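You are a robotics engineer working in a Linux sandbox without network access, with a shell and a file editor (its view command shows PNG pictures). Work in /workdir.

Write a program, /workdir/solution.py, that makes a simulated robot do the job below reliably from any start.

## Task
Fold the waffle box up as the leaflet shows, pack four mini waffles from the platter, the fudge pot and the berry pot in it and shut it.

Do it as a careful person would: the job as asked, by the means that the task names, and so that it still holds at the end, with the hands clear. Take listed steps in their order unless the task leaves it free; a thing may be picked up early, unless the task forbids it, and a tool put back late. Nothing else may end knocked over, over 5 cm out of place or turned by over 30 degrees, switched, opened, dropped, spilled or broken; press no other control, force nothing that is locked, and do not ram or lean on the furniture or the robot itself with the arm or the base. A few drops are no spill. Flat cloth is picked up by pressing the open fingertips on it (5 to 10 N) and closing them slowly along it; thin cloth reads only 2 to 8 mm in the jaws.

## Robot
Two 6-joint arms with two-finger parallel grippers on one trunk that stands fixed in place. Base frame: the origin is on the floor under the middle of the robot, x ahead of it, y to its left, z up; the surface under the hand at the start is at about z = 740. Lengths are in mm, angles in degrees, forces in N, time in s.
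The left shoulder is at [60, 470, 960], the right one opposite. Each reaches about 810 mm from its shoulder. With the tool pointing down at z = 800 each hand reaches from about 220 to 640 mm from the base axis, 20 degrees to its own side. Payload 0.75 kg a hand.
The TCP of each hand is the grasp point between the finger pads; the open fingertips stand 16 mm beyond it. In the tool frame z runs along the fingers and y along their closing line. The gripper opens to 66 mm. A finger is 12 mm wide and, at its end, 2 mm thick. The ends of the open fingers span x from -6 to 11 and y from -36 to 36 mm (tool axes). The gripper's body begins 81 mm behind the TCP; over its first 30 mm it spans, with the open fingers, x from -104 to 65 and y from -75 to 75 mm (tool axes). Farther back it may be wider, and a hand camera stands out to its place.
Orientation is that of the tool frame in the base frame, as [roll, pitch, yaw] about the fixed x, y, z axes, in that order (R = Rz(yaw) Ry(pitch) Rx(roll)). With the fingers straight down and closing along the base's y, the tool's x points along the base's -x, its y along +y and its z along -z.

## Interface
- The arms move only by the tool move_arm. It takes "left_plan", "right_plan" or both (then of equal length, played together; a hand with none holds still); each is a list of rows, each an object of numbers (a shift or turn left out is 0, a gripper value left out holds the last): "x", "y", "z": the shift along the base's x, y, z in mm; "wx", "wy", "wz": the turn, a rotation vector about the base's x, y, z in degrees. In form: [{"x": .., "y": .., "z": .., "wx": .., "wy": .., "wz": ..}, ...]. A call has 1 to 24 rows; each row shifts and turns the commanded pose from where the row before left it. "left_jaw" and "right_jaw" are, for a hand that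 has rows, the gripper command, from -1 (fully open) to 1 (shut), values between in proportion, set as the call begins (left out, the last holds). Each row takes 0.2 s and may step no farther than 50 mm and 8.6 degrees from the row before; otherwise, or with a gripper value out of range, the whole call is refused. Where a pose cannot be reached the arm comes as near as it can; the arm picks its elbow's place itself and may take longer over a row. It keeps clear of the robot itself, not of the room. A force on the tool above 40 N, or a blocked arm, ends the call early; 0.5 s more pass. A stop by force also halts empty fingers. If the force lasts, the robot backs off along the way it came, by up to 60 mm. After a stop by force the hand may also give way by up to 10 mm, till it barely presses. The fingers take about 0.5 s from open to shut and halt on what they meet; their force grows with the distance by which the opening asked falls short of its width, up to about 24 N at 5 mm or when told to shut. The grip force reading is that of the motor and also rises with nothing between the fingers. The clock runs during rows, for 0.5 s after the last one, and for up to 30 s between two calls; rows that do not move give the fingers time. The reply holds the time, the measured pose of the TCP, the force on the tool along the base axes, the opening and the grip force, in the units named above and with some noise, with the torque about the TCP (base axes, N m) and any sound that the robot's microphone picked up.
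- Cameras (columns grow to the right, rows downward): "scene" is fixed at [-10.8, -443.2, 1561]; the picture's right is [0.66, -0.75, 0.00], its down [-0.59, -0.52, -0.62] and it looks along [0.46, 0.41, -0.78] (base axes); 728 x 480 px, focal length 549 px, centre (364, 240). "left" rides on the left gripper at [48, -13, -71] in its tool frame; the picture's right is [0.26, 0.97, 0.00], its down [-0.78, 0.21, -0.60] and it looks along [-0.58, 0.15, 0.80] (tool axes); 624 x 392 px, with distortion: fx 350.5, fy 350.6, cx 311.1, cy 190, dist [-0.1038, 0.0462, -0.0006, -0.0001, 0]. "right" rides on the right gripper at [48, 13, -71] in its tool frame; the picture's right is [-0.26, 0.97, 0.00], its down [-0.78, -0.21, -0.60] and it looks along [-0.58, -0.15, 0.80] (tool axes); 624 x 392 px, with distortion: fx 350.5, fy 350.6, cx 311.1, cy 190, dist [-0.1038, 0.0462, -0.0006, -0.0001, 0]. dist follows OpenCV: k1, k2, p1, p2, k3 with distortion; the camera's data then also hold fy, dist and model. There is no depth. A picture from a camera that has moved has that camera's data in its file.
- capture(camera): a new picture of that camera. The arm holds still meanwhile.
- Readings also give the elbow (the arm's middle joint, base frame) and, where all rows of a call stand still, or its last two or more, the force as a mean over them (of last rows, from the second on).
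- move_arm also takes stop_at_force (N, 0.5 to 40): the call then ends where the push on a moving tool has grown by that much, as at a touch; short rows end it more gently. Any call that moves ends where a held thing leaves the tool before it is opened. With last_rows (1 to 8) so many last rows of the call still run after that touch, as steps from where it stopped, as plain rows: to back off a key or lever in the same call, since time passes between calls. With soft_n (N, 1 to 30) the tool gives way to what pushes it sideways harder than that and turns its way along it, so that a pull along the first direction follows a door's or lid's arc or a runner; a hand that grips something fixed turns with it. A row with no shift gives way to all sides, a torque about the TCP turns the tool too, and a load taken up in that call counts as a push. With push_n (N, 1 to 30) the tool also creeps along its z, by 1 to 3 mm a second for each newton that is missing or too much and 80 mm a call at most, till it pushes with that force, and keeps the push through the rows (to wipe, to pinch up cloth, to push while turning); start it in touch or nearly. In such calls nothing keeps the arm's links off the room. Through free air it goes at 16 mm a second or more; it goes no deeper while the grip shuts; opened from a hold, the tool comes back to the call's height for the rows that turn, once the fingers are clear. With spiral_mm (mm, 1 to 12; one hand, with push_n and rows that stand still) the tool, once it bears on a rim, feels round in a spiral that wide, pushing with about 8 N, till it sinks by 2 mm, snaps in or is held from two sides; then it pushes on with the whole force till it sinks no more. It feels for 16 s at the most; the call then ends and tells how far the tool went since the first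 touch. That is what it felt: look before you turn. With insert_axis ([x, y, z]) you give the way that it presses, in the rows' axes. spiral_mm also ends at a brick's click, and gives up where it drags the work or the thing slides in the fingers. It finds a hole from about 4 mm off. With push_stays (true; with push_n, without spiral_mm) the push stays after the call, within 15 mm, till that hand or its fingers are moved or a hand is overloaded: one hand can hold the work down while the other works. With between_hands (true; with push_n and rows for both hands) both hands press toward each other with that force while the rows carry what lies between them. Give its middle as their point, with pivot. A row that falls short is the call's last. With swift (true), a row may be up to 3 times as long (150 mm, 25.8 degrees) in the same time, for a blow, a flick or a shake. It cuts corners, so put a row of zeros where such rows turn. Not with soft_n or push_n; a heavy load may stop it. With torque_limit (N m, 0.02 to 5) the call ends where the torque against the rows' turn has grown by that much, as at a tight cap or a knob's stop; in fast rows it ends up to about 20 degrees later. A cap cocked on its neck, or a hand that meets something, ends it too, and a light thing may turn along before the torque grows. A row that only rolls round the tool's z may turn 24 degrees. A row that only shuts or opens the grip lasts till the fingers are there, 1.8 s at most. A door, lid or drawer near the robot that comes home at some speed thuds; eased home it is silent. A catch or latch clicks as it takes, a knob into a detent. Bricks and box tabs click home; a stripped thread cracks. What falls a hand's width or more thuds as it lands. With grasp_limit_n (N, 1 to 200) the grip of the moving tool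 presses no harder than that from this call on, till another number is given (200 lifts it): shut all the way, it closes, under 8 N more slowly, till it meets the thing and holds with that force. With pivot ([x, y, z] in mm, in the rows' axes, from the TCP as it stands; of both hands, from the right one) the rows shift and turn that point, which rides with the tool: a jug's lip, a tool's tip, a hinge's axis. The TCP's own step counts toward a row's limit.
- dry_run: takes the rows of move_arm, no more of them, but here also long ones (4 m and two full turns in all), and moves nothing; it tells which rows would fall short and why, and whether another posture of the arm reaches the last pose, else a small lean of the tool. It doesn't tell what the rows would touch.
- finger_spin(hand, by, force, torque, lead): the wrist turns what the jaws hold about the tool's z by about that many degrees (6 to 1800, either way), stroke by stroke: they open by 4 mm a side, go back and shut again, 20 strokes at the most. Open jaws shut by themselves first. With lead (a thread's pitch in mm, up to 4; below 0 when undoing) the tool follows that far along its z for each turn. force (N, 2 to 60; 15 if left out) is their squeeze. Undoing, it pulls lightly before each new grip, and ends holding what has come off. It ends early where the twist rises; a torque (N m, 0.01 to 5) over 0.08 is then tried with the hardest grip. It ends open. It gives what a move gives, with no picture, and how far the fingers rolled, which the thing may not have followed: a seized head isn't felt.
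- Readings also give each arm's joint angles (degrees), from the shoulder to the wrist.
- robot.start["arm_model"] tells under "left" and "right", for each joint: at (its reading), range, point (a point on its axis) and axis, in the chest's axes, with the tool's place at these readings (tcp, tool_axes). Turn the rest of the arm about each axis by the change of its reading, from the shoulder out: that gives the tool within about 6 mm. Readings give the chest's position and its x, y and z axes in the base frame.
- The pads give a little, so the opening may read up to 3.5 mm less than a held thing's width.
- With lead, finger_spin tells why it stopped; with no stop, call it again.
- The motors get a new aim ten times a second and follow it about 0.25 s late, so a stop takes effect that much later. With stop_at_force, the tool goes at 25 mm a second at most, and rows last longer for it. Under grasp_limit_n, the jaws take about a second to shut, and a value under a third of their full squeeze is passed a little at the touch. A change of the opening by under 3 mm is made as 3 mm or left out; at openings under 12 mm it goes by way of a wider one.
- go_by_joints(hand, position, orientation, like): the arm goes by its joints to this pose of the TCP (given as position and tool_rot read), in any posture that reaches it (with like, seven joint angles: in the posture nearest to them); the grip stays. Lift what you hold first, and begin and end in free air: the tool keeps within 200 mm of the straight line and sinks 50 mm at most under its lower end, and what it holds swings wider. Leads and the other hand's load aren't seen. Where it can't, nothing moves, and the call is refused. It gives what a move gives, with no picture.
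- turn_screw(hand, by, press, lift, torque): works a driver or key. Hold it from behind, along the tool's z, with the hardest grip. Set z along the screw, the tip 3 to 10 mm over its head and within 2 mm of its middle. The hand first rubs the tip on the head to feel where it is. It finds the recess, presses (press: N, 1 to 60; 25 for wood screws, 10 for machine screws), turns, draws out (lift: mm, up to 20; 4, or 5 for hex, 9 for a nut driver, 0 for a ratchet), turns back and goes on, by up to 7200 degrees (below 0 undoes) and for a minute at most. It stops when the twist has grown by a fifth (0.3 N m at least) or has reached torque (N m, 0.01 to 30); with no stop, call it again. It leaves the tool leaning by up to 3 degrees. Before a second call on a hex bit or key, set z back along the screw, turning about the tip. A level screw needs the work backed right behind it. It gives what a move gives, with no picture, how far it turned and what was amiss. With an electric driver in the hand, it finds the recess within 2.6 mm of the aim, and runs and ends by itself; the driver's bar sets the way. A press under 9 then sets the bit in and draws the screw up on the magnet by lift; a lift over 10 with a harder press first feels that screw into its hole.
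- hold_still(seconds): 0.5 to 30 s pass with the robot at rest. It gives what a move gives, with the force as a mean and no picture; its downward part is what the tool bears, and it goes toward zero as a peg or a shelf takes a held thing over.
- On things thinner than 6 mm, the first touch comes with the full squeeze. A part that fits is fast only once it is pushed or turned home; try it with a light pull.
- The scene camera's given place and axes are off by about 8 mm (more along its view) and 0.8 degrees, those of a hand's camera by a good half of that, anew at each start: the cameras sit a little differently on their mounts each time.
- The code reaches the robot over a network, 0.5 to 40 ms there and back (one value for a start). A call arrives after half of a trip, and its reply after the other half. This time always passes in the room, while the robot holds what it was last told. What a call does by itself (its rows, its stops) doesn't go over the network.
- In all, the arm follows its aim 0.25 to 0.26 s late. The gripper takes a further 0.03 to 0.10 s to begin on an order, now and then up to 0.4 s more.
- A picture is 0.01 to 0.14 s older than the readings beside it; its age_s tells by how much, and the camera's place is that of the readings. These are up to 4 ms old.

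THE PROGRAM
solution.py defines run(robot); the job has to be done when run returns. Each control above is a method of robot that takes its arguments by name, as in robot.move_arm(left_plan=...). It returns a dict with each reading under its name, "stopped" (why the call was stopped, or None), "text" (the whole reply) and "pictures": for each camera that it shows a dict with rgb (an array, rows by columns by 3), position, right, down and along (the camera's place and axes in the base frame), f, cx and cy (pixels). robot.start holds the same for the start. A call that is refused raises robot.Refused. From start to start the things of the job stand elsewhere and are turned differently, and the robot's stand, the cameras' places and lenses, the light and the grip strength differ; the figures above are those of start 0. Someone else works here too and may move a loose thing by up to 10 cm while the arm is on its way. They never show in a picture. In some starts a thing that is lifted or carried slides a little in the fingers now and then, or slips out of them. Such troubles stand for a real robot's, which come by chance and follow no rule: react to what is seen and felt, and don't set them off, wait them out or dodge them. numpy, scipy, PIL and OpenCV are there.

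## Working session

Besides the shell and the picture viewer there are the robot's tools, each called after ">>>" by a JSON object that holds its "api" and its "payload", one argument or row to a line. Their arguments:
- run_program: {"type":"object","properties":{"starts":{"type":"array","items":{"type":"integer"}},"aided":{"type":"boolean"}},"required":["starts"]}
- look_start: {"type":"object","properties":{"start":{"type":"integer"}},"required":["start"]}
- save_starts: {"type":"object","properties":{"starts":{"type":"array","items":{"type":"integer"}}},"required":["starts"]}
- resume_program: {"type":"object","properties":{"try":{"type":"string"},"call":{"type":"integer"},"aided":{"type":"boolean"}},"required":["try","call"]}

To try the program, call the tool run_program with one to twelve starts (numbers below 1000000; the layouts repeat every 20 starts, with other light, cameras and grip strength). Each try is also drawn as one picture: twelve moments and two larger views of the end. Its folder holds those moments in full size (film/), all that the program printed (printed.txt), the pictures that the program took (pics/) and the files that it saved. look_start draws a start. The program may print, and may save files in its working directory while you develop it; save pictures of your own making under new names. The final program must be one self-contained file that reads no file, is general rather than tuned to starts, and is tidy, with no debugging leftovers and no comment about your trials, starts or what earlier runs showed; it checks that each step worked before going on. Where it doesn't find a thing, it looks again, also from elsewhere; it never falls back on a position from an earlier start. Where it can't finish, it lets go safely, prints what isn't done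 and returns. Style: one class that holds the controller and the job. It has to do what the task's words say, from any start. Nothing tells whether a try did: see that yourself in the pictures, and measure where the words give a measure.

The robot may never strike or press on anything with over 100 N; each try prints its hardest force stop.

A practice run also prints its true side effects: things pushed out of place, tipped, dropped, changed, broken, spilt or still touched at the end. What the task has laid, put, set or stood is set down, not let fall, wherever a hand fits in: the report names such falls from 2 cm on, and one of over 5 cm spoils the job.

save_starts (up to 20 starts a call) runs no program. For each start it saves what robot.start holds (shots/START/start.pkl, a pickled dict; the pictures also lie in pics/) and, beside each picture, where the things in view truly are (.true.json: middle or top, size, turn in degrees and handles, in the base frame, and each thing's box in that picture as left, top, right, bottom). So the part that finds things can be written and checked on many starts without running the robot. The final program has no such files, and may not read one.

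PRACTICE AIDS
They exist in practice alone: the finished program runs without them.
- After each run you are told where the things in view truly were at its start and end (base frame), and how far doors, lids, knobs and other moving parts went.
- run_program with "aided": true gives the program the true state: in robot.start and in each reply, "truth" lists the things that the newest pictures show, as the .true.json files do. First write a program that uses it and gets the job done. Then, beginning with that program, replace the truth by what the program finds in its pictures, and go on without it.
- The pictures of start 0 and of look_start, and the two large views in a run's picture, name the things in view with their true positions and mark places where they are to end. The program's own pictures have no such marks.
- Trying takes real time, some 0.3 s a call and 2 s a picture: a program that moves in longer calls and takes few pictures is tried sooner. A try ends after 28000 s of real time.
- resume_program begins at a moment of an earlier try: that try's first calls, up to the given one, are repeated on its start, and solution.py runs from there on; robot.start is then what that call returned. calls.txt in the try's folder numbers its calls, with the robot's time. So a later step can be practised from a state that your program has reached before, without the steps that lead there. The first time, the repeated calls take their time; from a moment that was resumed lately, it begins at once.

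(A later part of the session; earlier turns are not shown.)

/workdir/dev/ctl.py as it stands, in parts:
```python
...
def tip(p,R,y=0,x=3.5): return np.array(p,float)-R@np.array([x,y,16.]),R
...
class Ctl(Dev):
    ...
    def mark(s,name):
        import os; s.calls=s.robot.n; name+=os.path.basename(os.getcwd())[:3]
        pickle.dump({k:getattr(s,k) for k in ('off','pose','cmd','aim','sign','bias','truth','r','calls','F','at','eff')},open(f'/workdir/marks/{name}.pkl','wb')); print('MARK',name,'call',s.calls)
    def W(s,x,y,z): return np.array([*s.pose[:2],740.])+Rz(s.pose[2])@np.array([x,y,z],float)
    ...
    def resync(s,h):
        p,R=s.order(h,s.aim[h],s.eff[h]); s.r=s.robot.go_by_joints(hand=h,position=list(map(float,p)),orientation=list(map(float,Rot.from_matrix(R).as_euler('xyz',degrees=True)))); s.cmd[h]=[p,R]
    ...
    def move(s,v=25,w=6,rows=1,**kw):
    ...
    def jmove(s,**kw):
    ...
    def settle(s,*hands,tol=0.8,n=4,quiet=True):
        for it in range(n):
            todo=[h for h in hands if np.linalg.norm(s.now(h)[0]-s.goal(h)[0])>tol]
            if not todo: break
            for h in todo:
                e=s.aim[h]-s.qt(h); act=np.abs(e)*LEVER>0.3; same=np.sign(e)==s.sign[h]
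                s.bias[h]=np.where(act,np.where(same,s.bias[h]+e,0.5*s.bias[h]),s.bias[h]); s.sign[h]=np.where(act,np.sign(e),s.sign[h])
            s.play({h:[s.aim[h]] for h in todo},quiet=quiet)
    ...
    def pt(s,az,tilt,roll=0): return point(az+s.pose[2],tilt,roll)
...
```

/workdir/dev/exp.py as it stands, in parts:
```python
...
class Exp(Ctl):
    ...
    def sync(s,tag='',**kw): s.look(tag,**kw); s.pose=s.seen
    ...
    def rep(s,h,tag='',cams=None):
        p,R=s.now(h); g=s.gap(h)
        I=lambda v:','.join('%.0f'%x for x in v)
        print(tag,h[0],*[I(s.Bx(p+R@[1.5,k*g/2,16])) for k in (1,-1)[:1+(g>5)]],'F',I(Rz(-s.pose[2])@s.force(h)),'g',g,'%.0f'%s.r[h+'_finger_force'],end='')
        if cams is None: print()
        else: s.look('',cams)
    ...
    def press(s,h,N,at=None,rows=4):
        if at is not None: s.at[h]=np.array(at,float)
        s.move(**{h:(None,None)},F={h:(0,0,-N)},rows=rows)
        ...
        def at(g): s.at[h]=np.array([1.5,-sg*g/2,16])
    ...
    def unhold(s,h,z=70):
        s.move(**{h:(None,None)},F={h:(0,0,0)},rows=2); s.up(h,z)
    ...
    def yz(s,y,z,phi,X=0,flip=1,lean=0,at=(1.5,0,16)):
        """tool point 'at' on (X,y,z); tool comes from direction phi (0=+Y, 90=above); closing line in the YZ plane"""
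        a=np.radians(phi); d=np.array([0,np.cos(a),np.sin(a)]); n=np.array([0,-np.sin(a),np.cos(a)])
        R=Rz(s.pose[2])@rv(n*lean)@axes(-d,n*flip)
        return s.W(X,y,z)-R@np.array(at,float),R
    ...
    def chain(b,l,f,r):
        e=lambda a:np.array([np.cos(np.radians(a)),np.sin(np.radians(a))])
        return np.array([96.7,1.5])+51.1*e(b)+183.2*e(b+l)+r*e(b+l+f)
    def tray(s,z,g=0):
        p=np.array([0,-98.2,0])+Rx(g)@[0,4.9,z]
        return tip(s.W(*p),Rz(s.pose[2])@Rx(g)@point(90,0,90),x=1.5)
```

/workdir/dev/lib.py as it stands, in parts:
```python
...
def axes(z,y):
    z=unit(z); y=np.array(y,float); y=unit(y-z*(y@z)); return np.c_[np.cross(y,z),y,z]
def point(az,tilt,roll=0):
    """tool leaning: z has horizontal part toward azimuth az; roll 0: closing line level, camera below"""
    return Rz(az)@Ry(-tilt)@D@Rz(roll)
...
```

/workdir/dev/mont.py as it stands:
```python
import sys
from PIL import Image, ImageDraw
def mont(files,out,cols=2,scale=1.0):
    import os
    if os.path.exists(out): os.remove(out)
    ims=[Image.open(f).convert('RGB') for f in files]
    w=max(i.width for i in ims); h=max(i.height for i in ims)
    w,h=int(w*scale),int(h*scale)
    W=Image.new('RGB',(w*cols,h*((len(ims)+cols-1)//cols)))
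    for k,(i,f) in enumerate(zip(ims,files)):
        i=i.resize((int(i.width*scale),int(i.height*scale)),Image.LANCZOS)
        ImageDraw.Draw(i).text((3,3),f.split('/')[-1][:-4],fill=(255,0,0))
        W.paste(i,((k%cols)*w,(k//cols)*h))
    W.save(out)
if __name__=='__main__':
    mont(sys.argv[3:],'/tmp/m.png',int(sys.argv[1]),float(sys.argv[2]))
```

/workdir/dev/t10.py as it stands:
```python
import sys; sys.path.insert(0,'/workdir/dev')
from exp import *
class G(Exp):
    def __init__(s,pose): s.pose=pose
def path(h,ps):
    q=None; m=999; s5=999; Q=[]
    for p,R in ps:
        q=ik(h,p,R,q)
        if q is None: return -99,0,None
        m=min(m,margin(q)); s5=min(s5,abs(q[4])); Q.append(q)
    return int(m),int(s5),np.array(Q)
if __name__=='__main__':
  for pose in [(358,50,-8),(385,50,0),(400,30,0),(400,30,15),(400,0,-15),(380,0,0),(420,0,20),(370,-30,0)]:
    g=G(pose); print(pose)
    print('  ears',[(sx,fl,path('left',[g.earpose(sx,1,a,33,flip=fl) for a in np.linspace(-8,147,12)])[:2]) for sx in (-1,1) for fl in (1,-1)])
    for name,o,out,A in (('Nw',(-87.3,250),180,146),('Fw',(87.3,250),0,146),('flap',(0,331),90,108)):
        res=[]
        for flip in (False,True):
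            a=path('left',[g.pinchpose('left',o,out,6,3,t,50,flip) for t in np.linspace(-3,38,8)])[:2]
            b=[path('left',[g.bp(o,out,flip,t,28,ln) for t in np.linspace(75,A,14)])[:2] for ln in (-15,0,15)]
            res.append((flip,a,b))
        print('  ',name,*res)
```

```bash
cd /workdir
cat > solution.py <<'EOF'
import sys; sys.path.insert(0,'/workdir/dev')
from exp import *
def run(robot):
    d=Exp(robot,'/workdir/marks/u076.pkl'); cams=['left','right','scene']; h='right'
    for p,yaw,(x,y),w in [((562,-266),-90,(0,-30),46)]:
        R=point(yaw+90,15,0); zg=11 if w==52 else 17
        P=lambda z:tip([*p,748+zg+z],R,x=3.5); Q=lambda z:tip(d.W(x,y,3+zg+z),d.pt(0,15,0),x=3.5)
        d.jmove(right=P(75),right_jaw=-1); d.move(right=P(30)); d.settle(h); d.move(right=P(0),v=12); d.settle(h)
        d.move(right=P(0),right_jaw=1,grasp_limit_n=4,rows=7); d.rep(h,'grip')
        d.move(right=P(60)); d.jmove(right=Q(65)); d.move(right=Q(30)); d.settle(h); d.move(right=Q(3),v=10); d.settle(h); d.move(right=Q(0),v=2); d.rep(h,'down')
        d.move(right=Q(0),right_jaw=1-(w+8)/33,rows=3,grasp_limit_n=200); d.move(right=Q(90))
    d.mark('v')
    e=lambda a:np.array([np.cos(np.radians(a)),np.sin(np.radians(a))])
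    Rr=lambda p,phi,g=40,k=-1:d.yz(*p,phi,flip=-1,at=(1.5,k*g/2,16))
    Lf=lambda p,phi,k,g=66:d.yz(*p,phi,flip=-1,at=(1.5,k*g/2,16))
    d.jmove(right=Rr((-140,110),130),right_jaw=1-40/33); d.move(right=Rr((-125,22),135)); d.move(right=Rr((-99,22),135),v=5); d.settle('right')
    H=np.array([96.7,1.5]); B=lambda b,s:H+s*e(b)+1.5*e(b-90)
    d.jmove(left=Lf((380,230),50,-1),left_jaw=-1); d.move(left=[Lf((350,105),15,-1),Lf(B(30,200),15,-1)])
    d.move(left=[Lf(B(b,s),p,-1) for b,s,p in ((40,185,18),(55,160,22),(75,140,28),(90,125,28))],v=15); d.rep('left','upright',cams); d.mark('w')
    K=np.array([96.7,52.6]); Lp=lambda lam,s:K+s*e(180-lam)+1.5*e(90-lam)
    for lam,s_,p in ((75,66,28),(60,58,28)):
        d.move(left=Lf(Lp(lam,s_),p,-1),v=6); d.rep('left',f'lam {lam}',cams)
    d.move(left=Lf((98.2,35),28,1),v=8); d.rep('left','corner',cams); d.mark('s')
    for p in (36,44,50):
        d.move(left=Lf((98.2,35),p,1),w=3); d.rep('left',f'phi {p}',cams)
    d.mark('t')
EOF
```

```text
(no output)
```

>>> {"api": "resume_program", "payload": {
  "try": "076_start3",
  "call": 774,
  "aided": true
}}

```text
start 3: the program ran to its end; ended at 1260 s after 62 calls; force stops 1, the hardest at 42 N; side effects: wx box front is still touched; wx box roll is still touched; wx box lid is still touched; wx box flap is still touched; picture: runs/077_start3/film.png
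truly, at the start (base frame, mm): waffle box middle [473.0, 55.0, 741.0], turned -14.0 degrees; mini waffle middle [399.0, -221.0, 758.0], turned -96.0 degrees; waffle box inside top [473.0, 56.0, 743.0], turned -14.0 degrees; mini waffle middle [387.0, -305.0, 758.0], turned -101.0 degrees; mini waffle middle [472.0, -317.0, 758.0], turned -95.0 degrees; mini waffle middle [484.0, -234.0, 758.0], turned -100.0 degrees; fudge pot middle [569.0, -246.0, 764.0], turned -89.0 degrees; berry pot middle [557.0, -329.0, 764.0], turned -109.0 degrees; waffle box left side middle [359.0, 84.0, 741.0], turned to 0.0 degrees (shut 90.0, open 0.0); waffle box left front ear middle [329.0, -35.0, 741.0], turned to -0.0 degrees (shut 90.0, open 0.0); platter middle [477.0, -275.0, 744.0], turned -98.0 degrees; waffle box front wall middle [442.0, -64.0, 741.0], turned to -0.0 degrees (shut 90.0, open 0.0); waffle box wall top middle [435.0, -92.0, 741.0], turned to -0.0 degrees (shut 90.0, open 0.0); waffle box inner wall middle [428.0, -119.0, 741.0], turned to 0.0 degrees (shut 90.0, open 0.0); waffle box left back ear middle [389.0, 202.0, 741.0], turned to 0.0 degrees (shut 90.0, open 0.0); waffle box back wall middle [503.0, 173.0, 741.0], turned to -0.0 degrees (shut 90.0, open 0.0)
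truly, at the end (base frame, mm): waffle box middle [381.0, -18.0, 741.0], turned 1.0 degrees; mini waffle middle [433.0, 18.0, 753.0], turned -89.0 degrees; mini waffle middle [437.0, -50.0, 753.0], turned -89.0 degrees; fudge pot middle [380.0, 15.0, 759.0], turned -89.0 degrees; berry pot middle [380.0, -54.0, 759.0], turned -105.0 degrees; waffle box wall top middle [383.0, -111.0, 793.0], turned to 86.3 degrees (shut 90.0, open 0.0); waffle box front wall middle [383.0, -115.0, 767.0], turned to 90.5 degrees (shut 90.0, open 0.0); waffle box inner wall middle [383.0, -107.0, 768.0], turned to 92.9 degrees (shut 90.0, open 0.0); waffle box lid flap middle [383.0, -110.0, 841.0], turned to 62.4 degrees (shut 90.0, open 0.0); waffle box lid middle [381.0, -9.0, 824.0], turned to 68.6 degrees (shut 90.0, open 0.0); waffle box back wall middle [379.0, 78.0, 767.0], turned to 91.3 degrees (shut 90.0, open 0.0); waffle box right lid wing middle [469.0, -17.0, 806.0], turned to 87.6 degrees (shut 90.0, open 0.0); waffle box left lid wing middle [293.0, -21.0, 806.0], turned to 87.8 degrees (shut 90.0, open 0.0); waffle box right side middle [473.0, -16.0, 767.0], turned to 89.5 degrees (shut 90.0, open 0.0); waffle box left side middle [289.0, -20.0, 767.0], turned to 89.7 degrees (shut 90.0, open 0.0); platter middle [477.0, -275.0, 744.0], turned -98.0 degrees
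truly, parts that move: waffle box left side turns from 90 (shut) to 0 (open) degrees: 0 at the start, 0 to 90 on the way, 89.7 at the end; waffle box left front ear turns from 90 (shut) to 0 (open) degrees: -0 at the start, -0 to -0 on the way, -0 at the end; waffle box front wall turns from 90 (shut) to 0 (open) degrees: -0 at the start, -0 to 90.5 on the way, 90.5 at the end; waffle box wall top turns from 90 (shut) to 0 (open) degrees: -0 at the start, -0 to 88 on the way, 86.3 at the end; waffle box inner wall turns from 90 (shut) to 0 (open) degrees: 0 at the start, 0 to 92.9 on the way, 92.9 at the end; waffle box left back ear turns from 90 (shut) to 0 (open) degrees: 0 at the start, 0 to 90 on the way, 90 at the end; waffle box back wall turns from 90 (shut) to 0 (open) degrees: -0 at the start, -0 to 91.4 on the way, 91.3 at the end; waffle box right side turns from 90 (shut) to 0 (open) degrees: 89.7 at the start, 89.5 to 89.7 on the way, 89.5 at the end
grip r 182,-229,26 178,-272,26 F -0,1,2 g 43.2 6
down r 1,-12,19 2,-54,20 F -1,-1,5 g 42.0 4
MARK v077 call 799
upright l 4,131,66 5,101,124 F -1,3,2 g 65.8 0   (367.6,-3.4,4.8|0) top=86 fw=90 in=93 lid=18 bw=90 Fbe=90 Nbe=90 Fw=85 Nw=84 flap=60
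MARK w077 call 812
lam 75 l 8,118,61 9,88,119 F -7,15,14 g 64.7 0   (369.4,-5.2,3.8|0) top=86 fw=90 in=93 lid=26 bw=91 Fbe=101 Fw=85 Nw=84 F=90 N=90
lam 60 l 16,108,57 18,80,114 F -10,24,25 g 63.5 0   (374.0,-10.2,1.8|0) top=86 fw=90 in=93 flap=61 bw=91 lid=68 Fbe=115 Fw=88 Nw=88 F=90 N=90
  NOTE stopped in row 2 (left hand) the force on the tool passed its limit at 42 N (the readings are from after the stop); the commanded pose is now the measured one
corner l 20,105,57 22,78,116 F 1,4,5 g 65.0 0   (377.6,-13.2,1.2|0) top=86 fw=90 in=93 flap=61 bw=91 lid=69 Fw=88 Nw=88 F=90 N=90
MARK s077 call 824
phi 36 l 22,100,58 24,65,111 F -5,17,24 g 63.5 0   (380.0,-17.8,1.2|0) top=86 fw=90 in=93 flap=62 bw=91 lid=69 Fw=88 Nw=88 F=90 N=90
phi 44 l 23,99,58 24,57,106 F -4,15,22 g 64.1 0   (380.6,-18.0,1.2|0) top=86 fw=90 in=93 flap=62 bw=91 lid=69 Fw=88 Nw=88 F=90 N=90
phi 50 l 23,99,58 24,51,101 F -6,16,28 g 64.4 0   (380.6,-18.2,1.2|0) top=86 fw=90 in=93 flap=62 lid=69 bw=91 Fw=88 Nw=88 F=90 N=90
MARK t077 call 836
```

```bash
cd /workdir; ls runs/077_start3/film; python3 dev/mont.py 2 1 runs/077_start3/film/0[579]*.png runs/077_start3/film/11*.png
```

```text
00_1032s.png
01_1087s.png
02_1145s.png
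03_1207s.png
04_1207s.png
05_1253s.png
06_1255s.png
07_1256s.png
08_1258s.png
09_1259s.png
10_1260s.png
11_1260s.png
```

View /tmp/m.png

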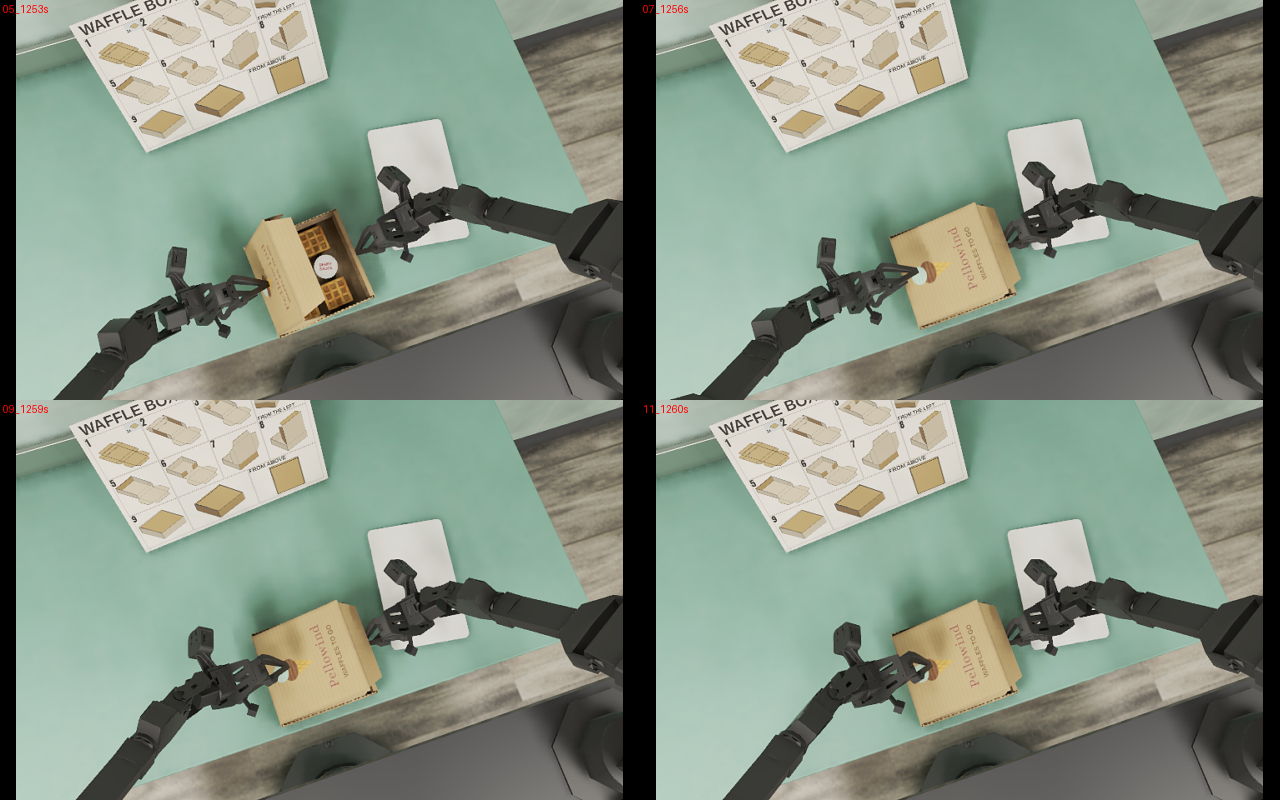

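```bash
cd /workdir
cat > solution.py <<'EOF'
import sys; sys.path.insert(0,'/workdir/dev')
from exp import *
def run(robot):
    d=Exp(robot,'/workdir/marks/v077.pkl'); cams=['right','scene']; h='right'
    e=lambda a:np.array([np.cos(np.radians(a)),np.sin(np.radians(a))])
    Rr=lambda p,phi,g=40,k=-1:d.yz(*p,phi,flip=-1,at=(1.5,k*g/2,16))
    Lf=lambda p,phi,k,g=66:d.yz(*p,phi,flip=-1,at=(1.5,k*g/2,16))
    d.jmove(right=Rr((-140,110),135,0),right_jaw=1); d.move(right=Rr((-120,25),145,0)); d.move(right=Rr((-100,25),145,0),v=5); d.settle('right')
    H=np.array([96.7,1.5]); B=lambda b,s:H+s*e(b)+1.5*e(b-90)
    d.jmove(left=Lf((380,230),50,-1),left_jaw=-1); d.move(left=[Lf((350,105),15,-1),Lf(B(30,200),15,-1)])
    d.move(left=[Lf(B(b,s),p,-1) for b,s,p in ((40,185,18),(55,160,22),(75,130,28),(90,105,28))],v=15); d.rep('left','upright',cams); d.mark('w')
    K=np.array([96.7,52.6]); Lp=lambda lam,s:K+s*e(180-lam)+1.5*e(90-lam)
    d.move(left=Lf((114,38),28,1),v=6); d.rep('left','near',cams)
    d.move(left=Lf((98.2,35),28,1),v=5); d.rep('left','corner',cams); d.mark('s')
    for p in (36,44,50):
        d.move(left=Lf((98.2,35),p,1),w=3); d.rep('left',f'phi {p}',cams)
    d.settle('left'); d.rep('left',f'settled',cams)
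    d.move(right=Rr((-140,30),145,0)); d.move(right=Rr((-150,120),130,0),right_jaw=1-40/33); d.rep('left',f'right away',cams)
    d.mark('t')
EOF
```

```text
(no output)
```

>>> {"api": "resume_program", "payload": {
  "try": "077_start3",
  "call": 799,
  "aided": true
}}

```text
start 3: the program ran to its end; ended at 1262 s after 34 calls; force stops 0; side effects: wx box lid is still touched; picture: runs/078_start3/film.png
truly, at the start (base frame, mm): waffle box middle [473.0, 55.0, 741.0], turned -14.0 degrees; mini waffle middle [399.0, -221.0, 758.0], turned -96.0 degrees; waffle box inside top [473.0, 56.0, 743.0], turned -14.0 degrees; mini waffle middle [387.0, -305.0, 758.0], turned -101.0 degrees; mini waffle middle [472.0, -317.0, 758.0], turned -95.0 degrees; mini waffle middle [484.0, -234.0, 758.0], turned -100.0 degrees; fudge pot middle [569.0, -246.0, 764.0], turned -89.0 degrees; berry pot middle [557.0, -329.0, 764.0], turned -109.0 degrees; waffle box left side middle [359.0, 84.0, 741.0], turned to 0.0 degrees (shut 90.0, open 0.0); waffle box left front ear middle [329.0, -35.0, 741.0], turned to -0.0 degrees (shut 90.0, open 0.0); platter middle [477.0, -275.0, 744.0], turned -98.0 degrees; waffle box front wall middle [442.0, -64.0, 741.0], turned to -0.0 degrees (shut 90.0, open 0.0); waffle box wall top middle [435.0, -92.0, 741.0], turned to -0.0 degrees (shut 90.0, open 0.0); waffle box inner wall middle [428.0, -119.0, 741.0], turned to 0.0 degrees (shut 90.0, open 0.0); waffle box left back ear middle [389.0, 202.0, 741.0], turned to 0.0 degrees (shut 90.0, open 0.0); waffle box back wall middle [503.0, 173.0, 741.0], turned to -0.0 degrees (shut 90.0, open 0.0)
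truly, at the end (base frame, mm): waffle box middle [377.0, -49.0, 741.0], turned 3.0 degrees; waffle box inside top [377.0, -48.0, 743.0], turned 3.0 degrees; mini waffle middle [428.0, -12.0, 753.0], turned -87.0 degrees; mini waffle middle [322.0, -85.0, 753.0], turned -87.0 degrees; mini waffle middle [433.0, -78.0, 753.0], turned -87.0 degrees; fudge pot middle [375.0, -16.0, 759.0], turned -87.0 degrees; berry pot middle [376.0, -82.0, 759.0], turned -105.0 degrees; waffle box back wall middle [372.0, 47.0, 767.0], turned to 90.7 degrees (shut 90.0, open 0.0); waffle box right back ear middle [436.0, 43.0, 767.0], turned to 97.3 degrees (shut 90.0, open 0.0); waffle box lid middle [375.0, -13.0, 862.0], turned to 39.9 degrees (shut 90.0, open 0.0); waffle box wall top middle [382.0, -143.0, 793.0], turned to 86.5 degrees (shut 90.0, open 0.0); waffle box front wall middle [382.0, -146.0, 767.0], turned to 89.4 degrees (shut 90.0, open 0.0); waffle box inner wall middle [382.0, -139.0, 768.0], turned to 92.6 degrees (shut 90.0, open 0.0); waffle box right lid wing middle [465.0, -26.0, 852.0], turned to 85.2 degrees (shut 90.0, open 0.0); waffle box lid flap middle [380.0, -93.0, 928.0], turned to 60.1 degrees (shut 90.0, open 0.0); waffle box left lid wing middle [286.0, -35.0, 852.0], turned to 79.3 degrees (shut 90.0, open 0.0)
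truly, parts that move: waffle box left side turns from 90 (shut) to 0 (open) degrees: 0 at the start, 0 to 90 on the way, 89 at the end; waffle box left front ear turns from 90 (shut) to 0 (open) degrees: -0 at the start, -0 to -0 on the way, -0 at the end; waffle box front wall turns from 90 (shut) to 0 (open) degrees: -0 at the start, -0 to 90.5 on the way, 89.4 at the end; waffle box wall top turns from 90 (shut) to 0 (open) degrees: -0 at the start, -0 to 87.1 on the way, 86.5 at the end; waffle box inner wall turns from 90 (shut) to 0 (open) degrees: 0 at the start, 0 to 92.6 on the way, 92.6 at the end; waffle box left back ear turns from 90 (shut) to 0 (open) degrees: 0 at the start, 0 to 89.3 on the way, 89.3 at the end; waffle box back wall turns from 90 (shut) to 0 (open) degrees: -0 at the start, -0 to 91.4 on the way, 90.7 at the end; waffle box lid flap turns from 90 (shut) to 0 (open) degrees: 60.6 at the start, 60.1 to 60.6 on the way, 60.1 at the end
upright l 2,132,46 3,102,104 F -1,4,2 g 65.5 0   (366.6,-32.4,4.1|0) fw=89 in=92 top=87 bw=85 lid=5 Fbe=89 Nbe=89 Fw=85 Nw=84
MARK w078 call 808
near l 5,119,36 6,89,94 F -2,5,2 g 65.5 0   (367.3,-33.4,3.9|0) fw=90 in=92 top=87 bw=90 Fbe=90 lid=8 Fw=85 Nw=84
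corner l 8,103,33 9,73,91 F -2,7,2 g 65.5 0   (367.8,-35.2,3.7|0) fw=90 in=92 top=87 bw=90 Fbe=90 lid=27 Fw=85 Nw=84 F=90 N=90
MARK s078 call 814
phi 36 l 8,102,32 9,64,86 F 0,5,-1 g 65.5 0   (368.0,-35.6,3.5|0) fw=90 in=92 top=87 bw=90 Fbe=90 lid=40 Fw=85 Nw=84 F=90 N=90
phi 44 l 13,104,38 14,60,86 F -1,8,4 g 65.5 0   (371.8,-39.8,2.5|0) fw=90 in=92 top=87 bw=91 Fbe=90 lid=40 Fw=85 Nw=84 F=90 N=90
phi 50 l 16,105,42 18,55,86 F -4,15,17 g 66.1 0   (375.6,-43.6,2.3|0) fw=90 in=93 top=87 bw=91 Fbe=95 lid=40 Fw=85 Nw=82 F=90 N=90
  NOTE stopped in row 1 (left hand) the arm was blocked (hand on something outside); the commanded pose is now the measured one
settled l 13,100,42 17,50,86 F -2,4,4 g 66.1 0   (376.6,-48.7,3.0|0) fw=90 in=93 top=86 bw=91 Fbe=110 lid=40 Fw=85 Nw=79 F=90
right away l 13,100,43 18,50,86 F 0,1,1 g 65.8 0   (376.6,-49.4,3.0|0) bw=91 Fbe=97 lid=40 top=86 fw=89 in=93 Fw=85 flap=60 Nw=79
MARK t078 call 833
```

```bash
cd /workdir
cat > solution.py <<'EOF'
import sys; sys.path.insert(0,'/workdir/dev')
from exp import *
def run(robot):
    d=Exp(robot,'/workdir/marks/t077.pkl'); cams=['right','scene']; h='right'
    e=lambda a:np.array([np.cos(np.radians(a)),np.sin(np.radians(a))])
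    Rr=lambda p,phi,g=40,k=-1:d.yz(*p,phi,flip=-1,at=(1.5,k*g/2,16))
    Lf=lambda p,phi,k,g=66:d.yz(*p,phi,flip=-1,at=(1.5,k*g/2,16))
    d.pose=(380.6,-18.2,1.2)
    d.move(left=Lf((88,60),68,1),w=4); d.resync('left'); d.move(left=Lf((110,60),70,1),v=6); d.rep('left','a',cams)
    d.move(left=[Lf((106,38),55,1),Lf((98.2,35),50,1)],v=6); d.rep('left','b',cams)
    d.move(right=Rr((-170,50),140),v=10); d.resync('right'); d.move(right=Rr((-150,130),120)); d.sync('right away',cams=cams); d.mark('t')
    K=np.array([96.7,52.6])
    def corner(lam,f,back=0,g=40,r=20):
        C=K+183.2*e(180-lam); fd=180-lam+f
        return Rr(C+r*e(fd)+1.5*e(fd-90)+back*e(135-lam),135-lam,g)
    d.move(right=corner(25,70,25)); d.settle('right')
    for lam,f in ((24,75),(22,92),(20,108),(14,108),(9,108)):
        d.move(right=corner(lam,f),v=4); d.rep('right',f'{lam} {f}',cams)
    d.mark('x')
EOF
```

```text
(no output)
```

>>> {"api": "resume_program", "payload": {
  "try": "077_start3",
  "call": 836,
  "aided": true
}}

```text
start 3: the program ran to its end; ended at 1279 s after 30 calls; force stops 1, the hardest at 41 N; side effects: wx box back is still touched; wx box lid is still touched; wx box flap is still touched; picture: runs/079_start3/film.png
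truly, at the start (base frame, mm): waffle box middle [473.0, 55.0, 741.0], turned -14.0 degrees; mini waffle middle [399.0, -221.0, 758.0], turned -96.0 degrees; waffle box inside top [473.0, 56.0, 743.0], turned -14.0 degrees; mini waffle middle [387.0, -305.0, 758.0], turned -101.0 degrees; mini waffle middle [472.0, -317.0, 758.0], turned -95.0 degrees; mini waffle middle [484.0, -234.0, 758.0], turned -100.0 degrees; fudge pot middle [569.0, -246.0, 764.0], turned -89.0 degrees; berry pot middle [557.0, -329.0, 764.0], turned -109.0 degrees; waffle box left side middle [359.0, 84.0, 741.0], turned to 0.0 degrees (shut 90.0, open 0.0); waffle box left front ear middle [329.0, -35.0, 741.0], turned to -0.0 degrees (shut 90.0, open 0.0); platter middle [477.0, -275.0, 744.0], turned -98.0 degrees; waffle box front wall middle [442.0, -64.0, 741.0], turned to -0.0 degrees (shut 90.0, open 0.0); waffle box wall top middle [435.0, -92.0, 741.0], turned to -0.0 degrees (shut 90.0, open 0.0); waffle box inner wall middle [428.0, -119.0, 741.0], turned to 0.0 degrees (shut 90.0, open 0.0); waffle box left back ear middle [389.0, 202.0, 741.0], turned to 0.0 degrees (shut 90.0, open 0.0); waffle box back wall middle [503.0, 173.0, 741.0], turned to -0.0 degrees (shut 90.0, open 0.0)
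truly, at the end (base frame, mm): waffle box middle [383.0, -18.0, 741.0], turned 3.0 degrees; waffle box lid flap middle [386.0, -101.0, 808.0], turned to 92.9 degrees (shut 90.0, open 0.0); waffle box wall top middle [387.0, -111.0, 793.0], turned to 86.6 degrees (shut 90.0, open 0.0); waffle box back wall middle [378.0, 80.0, 767.0], turned to 87.8 degrees (shut 90.0, open 0.0); waffle box inner wall middle [387.0, -107.0, 768.0], turned to 92.6 degrees (shut 90.0, open 0.0); waffle box front wall middle [387.0, -114.0, 767.0], turned to 89.4 degrees (shut 90.0, open 0.0); waffle box lid middle [382.0, -9.0, 811.0], turned to 80.7 degrees (shut 90.0, open 0.0); waffle box right lid wing middle [470.0, -12.0, 792.0], turned to 87.7 degrees (shut 90.0, open 0.0); waffle box left lid wing middle [295.0, -20.0, 792.0], turned to 87.8 degrees (shut 90.0, open 0.0); waffle box right side middle [474.0, -13.0, 767.0], turned to 89.3 degrees (shut 90.0, open 0.0); waffle box left side middle [291.0, -22.0, 767.0], turned to 89.5 degrees (shut 90.0, open 0.0); platter middle [477.0, -275.0, 744.0], turned -98.0 degrees; waffle box leaflet middle [835.0, 42.0, 873.0], turned -84.0 degrees
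truly, parts that move: waffle box left side turns from 90 (shut) to 0 (open) degrees: 0 at the start, 0 to 90 on the way, 89.5 at the end; waffle box left front ear turns from 90 (shut) to 0 (open) degrees: -0 at the start, -0 to -0 on the way, -0 at the end; waffle box front wall turns from 90 (shut) to 0 (open) degrees: -0 at the start, -0 to 90.6 on the way, 89.4 at the end; waffle box wall top turns from 90 (shut) to 0 (open) degrees: -0 at the start, -0 to 87.1 on the way, 86.6 at the end; waffle box inner wall turns from 90 (shut) to 0 (open) degrees: 0 at the start, 0 to 92.7 on the way, 92.6 at the end; waffle box left back ear turns from 90 (shut) to 0 (open) degrees: 0 at the start, 0 to 114.8 on the way, 109.7 at the end; waffle box back wall turns from 90 (shut) to 0 (open) degrees: -0 at the start, -0 to 91.4 on the way, 87.8 at the end; waffle box lid flap turns from 90 (shut) to 0 (open) degrees: 60.6 at the start, 60.5 to 92.9 on the way, 92.9 at the end
a l 1,107,61 0,48,82 F 5,-3,1 g 62.9 0   (381.0,-16.8,2.4|0) top=86 fw=90 in=93 bw=87 lid=66 flap=61 Fbe=89 Fw=87 Nw=88 F=89 N=90
b l 3,99,37 3,51,77 F -1,4,5 g 63.2 1   (381.2,-16.8,2.3|0) top=86 fw=90 in=93 bw=90 Fbe=90 lid=64 flap=60 Fw=87 Nw=88 F=89 N=90
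  right away (381.4,-17.4,2.1|0) bw=90 flap=60 lid=64 top=86 Fw=87 Nw=88 F=89 N=90 fw=89 in=93
MARK t079 call 849
24 75 r 1,-47,128 1,-85,113 F 0,-1,3 g 40.6 1   (381.3,-17.4,2.1|0) flap=71 bw=90 lid=66 top=86 in=93 Fw=87 Nw=88 F=89 N=90
22 92 r 2,-46,119 2,-83,103 F -1,-1,3 g 40.6 1   (381.6,-17.4,2.3|0) flap=83 bw=90 top=86 lid=68 in=93 fw=89 Fw=88 Nw=88 F=89 N=90
20 108 r 3,-44,112 3,-81,95 F -2,-2,3 g 40.9 1   (382.2,-17.6,2.8|0) flap=93 bw=89 top=86 lid=71 in=93 fw=89 Fw=88 Nw=88 F=89 N=90
14 108 r 3,-49,98 3,-84,77 F 0,-3,2 g 40.6 0   (382.4,-17.6,2.8|0) flap=92 bw=88 top=86 in=93 fw=89 lid=78 Fw=88 Nw=88 F=89 N=90
9 108 r 5,-53,87 5,-85,63 F 1,-0,3 g 39.7 1   (382.4,-17.6,2.8|0) flap=93 top=87 bw=88 in=93 fw=89 lid=81 Fw=88 Nw=88 F=89 N=90
MARK x079 call 866
```

```bash
cd /workdir; cat > solution.py <<'EOF'
import sys; sys.path.insert(0,'/workdir/dev')
from exp import *
def run(robot):
    d=Exp(robot,'/workdir/marks/x079.pkl'); cams=['right','scene']; h='right'
    Rr=lambda p,phi,g=40,k=-1:d.yz(*p,phi,flip=-1,at=(1.5,k*g/2,16))
    Lf=lambda p,phi,k,g=66:d.yz(*p,phi,flip=-1,at=(1.5,k*g/2,16))
    d.move(right=[Rr((-53,81),115,40,1),Rr((-53,76),100,40,1),Rr((-53,70),90,40,1)],w=4); d.rep(h,'vert',cams)
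    d.move(right=Rr((-53,54),90,40,1),v=3); d.at[h]=np.array([1.5,0,16]); d.press(h,5); d.rep(h,'down',cams); d.mark('y')
    d.robot.hold_still(seconds=30); d.rep(h,'held',cams)
    d.unhold(h,60); d.rep(h,'right off',cams); d.robot.hold_still(seconds=5); d.rep(h,'right off',cams)
    d.move(left=Lf((115,45),50,1),v=4); d.move(left=Lf((170,110),50,1)); d.rep(h,'left off',cams)
    for k in range(2): d.robot.hold_still(seconds=30); d.rep(h,'wait',cams)
    d.mark('z')
EOF
```

```text
(no output)
```

>>> {"api": "resume_program", "payload": {
  "try": "079_start3",
  "call": 866,
  "aided": true
}}

```text
start 3: the program ran to its end; ended at 1388 s after 27 calls; force stops 0; side effects: none; picture: runs/080_start3/film.png
truly, at the start (base frame, mm): waffle box middle [473.0, 55.0, 741.0], turned -14.0 degrees; mini waffle middle [399.0, -221.0, 758.0], turned -96.0 degrees; waffle box inside top [473.0, 56.0, 743.0], turned -14.0 degrees; mini waffle middle [387.0, -305.0, 758.0], turned -101.0 degrees; mini waffle middle [472.0, -317.0, 758.0], turned -95.0 degrees; mini waffle middle [484.0, -234.0, 758.0], turned -100.0 degrees; fudge pot middle [569.0, -246.0, 764.0], turned -89.0 degrees; berry pot middle [557.0, -329.0, 764.0], turned -109.0 degrees; waffle box left side middle [359.0, 84.0, 741.0], turned to 0.0 degrees (shut 90.0, open 0.0); waffle box left front ear middle [329.0, -35.0, 741.0], turned to -0.0 degrees (shut 90.0, open 0.0); platter middle [477.0, -275.0, 744.0], turned -98.0 degrees; waffle box front wall middle [442.0, -64.0, 741.0], turned to -0.0 degrees (shut 90.0, open 0.0); waffle box wall top middle [435.0, -92.0, 741.0], turned to -0.0 degrees (shut 90.0, open 0.0); waffle box inner wall middle [428.0, -119.0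, 741.0], turned to 0.0 degrees (shut 90.0, open 0.0); waffle box left back ear middle [389.0, 202.0, 741.0], turned to 0.0 degrees (shut 90.0, open 0.0); waffle box back wall middle [503.0, 173.0, 741.0], turned to -0.0 degrees (shut 90.0, open 0.0)
truly, at the end (base frame, mm): waffle box inside top [382.0, -17.0, 743.0], turned 3.0 degrees; waffle box wall top middle [386.0, -112.0, 793.0], turned to 86.6 degrees (shut 90.0, open 0.0); waffle box lid flap middle [386.0, -103.0, 771.0], turned to 87.2 degrees (shut 90.0, open 0.0); waffle box inner wall middle [386.0, -108.0, 768.0], turned to 92.6 degrees (shut 90.0, open 0.0); waffle box front wall middle [387.0, -115.0, 767.0], turned to 89.4 degrees (shut 90.0, open 0.0); waffle box lid middle [382.0, -11.0, 792.0], turned to 92.5 degrees (shut 90.0, open 0.0); waffle box back wall middle [378.0, 79.0, 767.0], turned to 87.5 degrees (shut 90.0, open 0.0); waffle box right lid wing middle [470.0, -11.0, 772.0], turned to 87.8 degrees (shut 90.0, open 0.0); waffle box left lid wing middle [294.0, -18.0, 772.0], turned to 87.9 degrees (shut 90.0, open 0.0); waffle box right side middle [474.0, -14.0, 767.0], turned to 89.3 degrees (shut 90.0, open 0.0); waffle box left side middle [291.0, -22.0, 767.0], turned to 89.5 degrees (shut 90.0, open 0.0); platter middle [477.0, -275.0, 744.0], turned -98.0 degrees
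truly, parts that move: waffle box left side turns from 90 (shut) to 0 (open) degrees: 0 at the start, 0 to 89.6 on the way, 89.5 at the end; waffle box left front ear turns from 90 (shut) to 0 (open) degrees: -0 at the start, -0 to -0 on the way, -0 at the end; waffle box front wall turns from 90 (shut) to 0 (open) degrees: -0 at the start, -0 to 90.5 on the way, 89.4 at the end; waffle box wall top turns from 90 (shut) to 0 (open) degrees: -0 at the start, -0 to 86.7 on the way, 86.6 at the end; waffle box inner wall turns from 90 (shut) to 0 (open) degrees: 0 at the start, 0 to 92.7 on the way, 92.6 at the end; waffle box left back ear turns from 90 (shut) to 0 (open) degrees: 0 at the start, 0 to 0 on the way, 0 at the end; waffle box back wall turns from 90 (shut) to 0 (open) degrees: -0 at the start, -0 to 91.3 on the way, 87.5 at the end; waffle box lid flap turns from 90 (shut) to 0 (open) degrees: 61.9 at the start, 60.5 to 92.9 on the way, 87.2 at the end
vert r 2,-52,71 1,-91,71 F -0,-2,2 g 39.4 0   (382.0,-18.2,2.4|0) flap=91 top=87 bw=87 in=93 fw=89 lid=87 Fw=88 Nw=88 F=89 N=90
down r 1,-52,56 1,-91,56 F -2,-2,12 g 39.4 1   None top=87 bw=88 flap=87 in=93 fw=90 lid=92 Fw=88 Nw=88 F=89 N=90
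MARK y080 call 873
held r 1,-52,56 1,-91,56 F -2,-2,12 g 39.4 1   None top=87 bw=88 flap=87 in=93 fw=90 lid=92 Fw=88 Nw=88 F=89 N=90
right off r 1,-52,112 1,-92,112 F 1,2,-3 g 39.4 0   None bw=88 top=87 lid=92 flap=87 in=93 fw=89 Fw=88 Nw=88 F=89 N=90
right off r 1,-52,112 1,-92,112 F 1,2,-3 g 39.4 0   None bw=88 top=87 lid=92 flap=87 in=93 fw=89 Fw=88 Nw=88 F=89 N=90
left off r 1,-51,115 1,-91,115 F 2,0,-1 g 39.4 0   None top=87 flap=87 in=93 fw=89 lid=92 bw=88 Fw=88 Nw=88 F=89 N=90
wait r 1,-51,115 1,-91,115 F 2,0,-1 g 39.4 0   None top=87 flap=87 in=93 fw=89 lid=92 bw=88 Fw=88 Nw=88 F=89 N=90
wait r 1,-51,115 1,-91,115 F 2,0,-1 g 39.4 0   None top=87 flap=87 in=93 fw=89 lid=92 bw=88 Fw=88 Nw=88 F=89 N=90
MARK z080 call 893
```

```bash
cd /workdir
ls runs | tail -3
```

```text
078_start3
079_start3
080_start3
```

View /workdir/runs/080_start3/film.png

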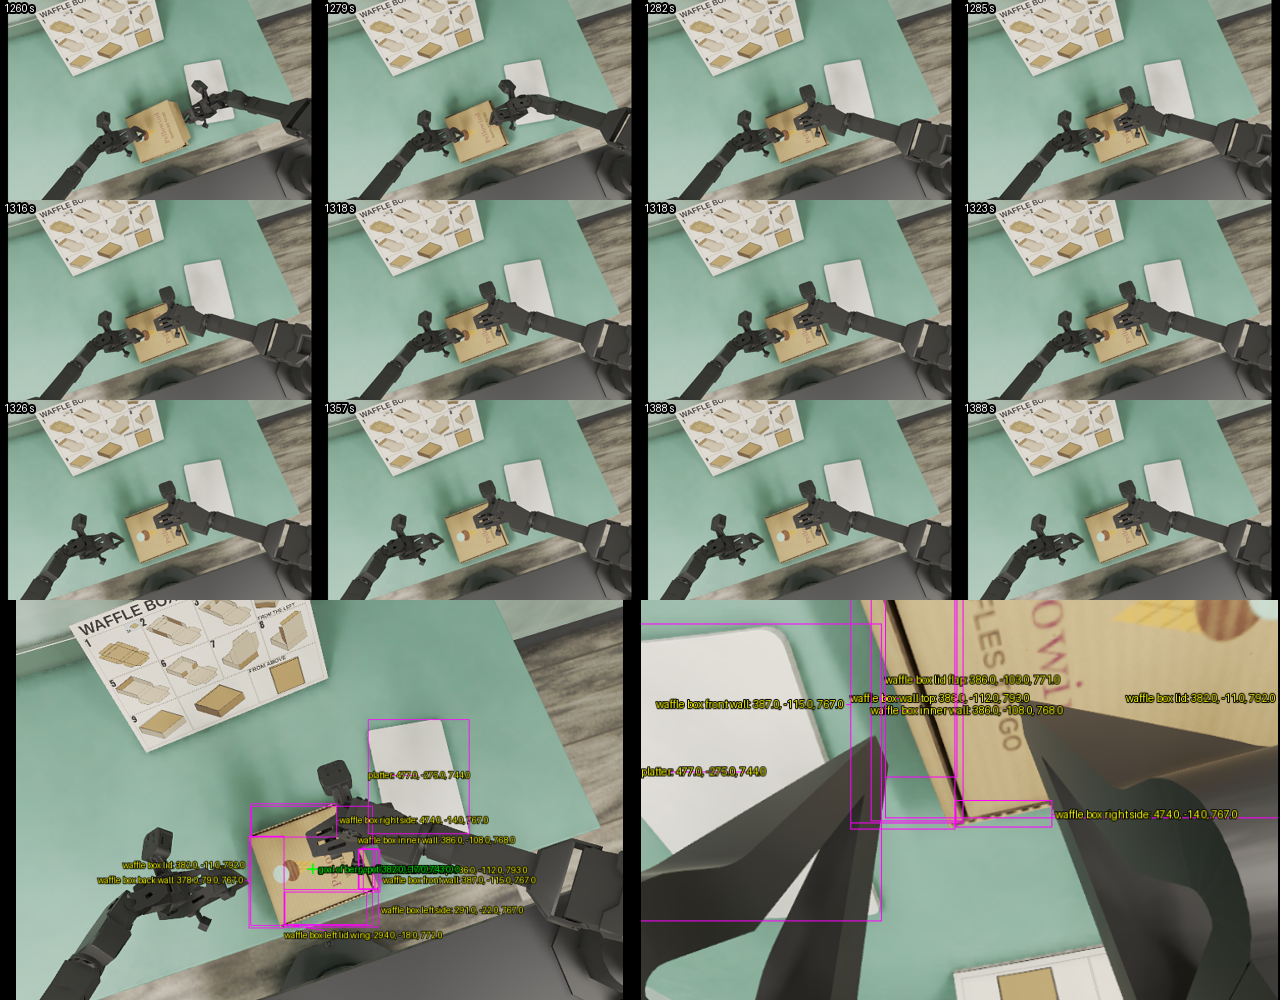

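```bash
cd /workdir; cat >> dev/exp.py <<'EOF'
    def wingpose(s,sx,th,b,flip,psi=25,back=0,r=30,S=198):
        b=np.radians(b); th=np.radians(th); psi=np.radians(psi)
        e=np.array([0,np.cos(b),np.sin(b)]); n=np.array([0,-np.sin(b),np.cos(b)]); u=np.array([sx*np.cos(th),0,0])+np.sin(th)*n
        d=np.cos(psi)*e+np.sin(psi)*u; R=Rz(s.pose[2])@axes(-d,flip*np.cross(e,u))
        return s.W(*(np.array([sx*87.3,96.7,1.5])+S*e+r*u+back*d))-R@np.array([1.5,0,16]),R
EOF
cat > dev/t13.py <<'EOF'
from t10 import *
for pose in [(403,36,3),(403,36,-12),(380,0,0),(365,-30,5),(380,40,-10)]:
  g=G(pose); print(pose)
  for b in (35,50,65):
    out=[]
    for sx in (-1,1):
      for flip in (1,-1):
        a=path('left',[g.wingpose(sx,0,b,flip,back=60)]+[g.wingpose(sx,t,b,flip) for t in np.linspace(0,156,14)])
        out.append((sx,flip,a[:2]))
    print('  ',b,*out)
EOF
cd dev; python3 t13.py
```

```text
(403, 36, 3)
   35 (-1, 1, (-132, 21)) (-1, -1, (4, 21)) (1, 1, (-34, 31)) (1, -1, (12, 31))
   50 (-1, 1, (-54, 6)) (-1, -1, (18, 7)) (1, 1, (20, 23)) (1, -1, (-158, 24))
   65 (-1, 1, (37, 24)) (-1, -1, (-3, 24)) (1, 1, (-99, 0)) (1, -1, (-99, 0))
(403, 36, -12)
   35 (-1, 1, (-131, 42)) (-1, -1, (30, 42)) (1, 1, (-99, 0)) (1, -1, (-99, 0))
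   50 (-1, 1, (-150, 29)) (-1, -1, (29, 29)) (1, 1, (-99, 0)) (1, -1, (-99, 0))
   65 (-1, 1, (2, 25)) (-1, -1, (9, 25)) (1, 1, (-99, 0)) (1, -1, (-99, 0))
(380, 0, 0)
   35 (-1, 1, (-133, 17)) (-1, -1, (4, 18)) (1, 1, (-34, 29)) (1, -1, (11, 29))
   50 (-1, 1, (19, 5)) (-1, -1, (18, 5)) (1, 1, (21, 22)) (1, -1, (-152, 23))
   65 (-1, 1, (40, 25)) (-1, -1, (-5, 25)) (1, 1, (-99, 0)) (1, -1, (-99, 0))
(365, -30, 5)
   35 (-1, 1, (0, 3)) (-1, -1, (-1, 3)) (1, 1, (-43, 20)) (1, -1, (15, 20))
   50 (-1, 1, (23, 14)) (-1, -1, (0, 13)) (1, 1, (33, 17)) (1, -1, (-124, 17))
   65 (-1, 1, (46, 33)) (-1, -1, (-14, 33)) (1, 1, (21, 41)) (1, -1, (-95, 41))
(380, 40, -10)
   35 (-1, 1, (-129, 39)) (-1, -1, (22, 39)) (1, 1, (-99, 0)) (1, -1, (-99, 0))
   50 (-1, 1, (-150, 26)) (-1, -1, (25, 26)) (1, 1, (-99, 0)) (1, -1, (-99, 0))
   65 (-1, 1, (17, 23)) (-1, -1, (8, 23)) (1, 1, (-99, 0)) (1, -1, (-99, 0))
```

```bash
cd /workdir; cat > dev/t13.py <<'EOF'
from t10 import *
import itertools
res=[]
for pose in itertools.product((345,370,395),(0,40,80),(-24,-12,0,12,24)):
  g=G(pose); m=path('right',[g.tray(25),g.tray(100),g.tray(25,15)])[0]
  if m<8: continue
  fl=max((min(*path('left',[g.yz(*g.chain(b,0,0,22),b,flip=-1,lean=ln) for b in np.linspace(18,92,8)])[:2],*path('left',[g.yz(*g.chain(45,0,f,22),45+f,flip=-1,lean=ln) for f in np.linspace(0,105,8)])[:2]),ln) for ln in (-10,0,15))
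  for b in (35,45,55):
    out=[]
    for sx in (-1,1):
      out.append(max((min(*path('left',[g.wingpose(sx,0,b,flip,psi,back=50)]+[g.wingpose(sx,t,b,flip,psi) for t in np.linspace(0,156,10)])[:2]),flip,psi) for flip in (1,-1) for psi in (25,)))
    res.append((min(out[0][0],out[1][0],fl[0]),pose,b,m,fl,out))
res.sort(reverse=True)
for r in res[:14]: print(r)
EOF
cd dev; time python3 t13.py
```

```text
(19, (395, 80, 12), 55, 9, (22, 15), [(19, 1, 25), (22, 1, 25)])
(17, (395, 40, 12), 55, 17, (17, 15), [(21, 1, 25), (22, 1, 25)])
(17, (370, 80, 12), 55, 14, (20, 15), [(17, 1, 25), (22, 1, 25)])
(17, (370, 80, 0), 55, 17, (30, 15), [(17, -1, 25), (20, 1, 25)])
(17, (370, 40, 12), 55, 21, (17, 15), [(23, 1, 25), (22, 1, 25)])
(16, (345, 80, 12), 55, 17, (16, 15), [(16, 1, 25), (21, 1, 25)])
(14, (395, 80, 0), 55, 13, (30, 15), [(18, -1, 25), (14, 1, 25)])
(14, (345, 80, 0), 55, 20, (30, 15), [(14, 1, 25), (24, 1, 25)])
(13, (370, 0, 12), 55, 27, (13, 15), [(28, 1, 25), (23, 1, 25)])
(12, (395, 0, 12), 55, 24, (12, 15), [(24, 1, 25), (24, 1, 25)])
(12, (345, 40, 12), 55, 24, (12, 15), [(23, 1, 25), (22, 1, 25)])
(11, (395, 80, 0), 35, 13, (30, 15), [(11, -1, 25), (13, -1, 25)])
(11, (370, 80, 24), 55, 9, (11, 0), [(27, 1, 25), (25, 1, 25)])
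(11, (345, 80, 24), 55, 13, (11, -10), [(27, 1, 25), (27, 1, 25)])
real	0m2.300s
user	0m2.373s
sys	0m0.067s
```

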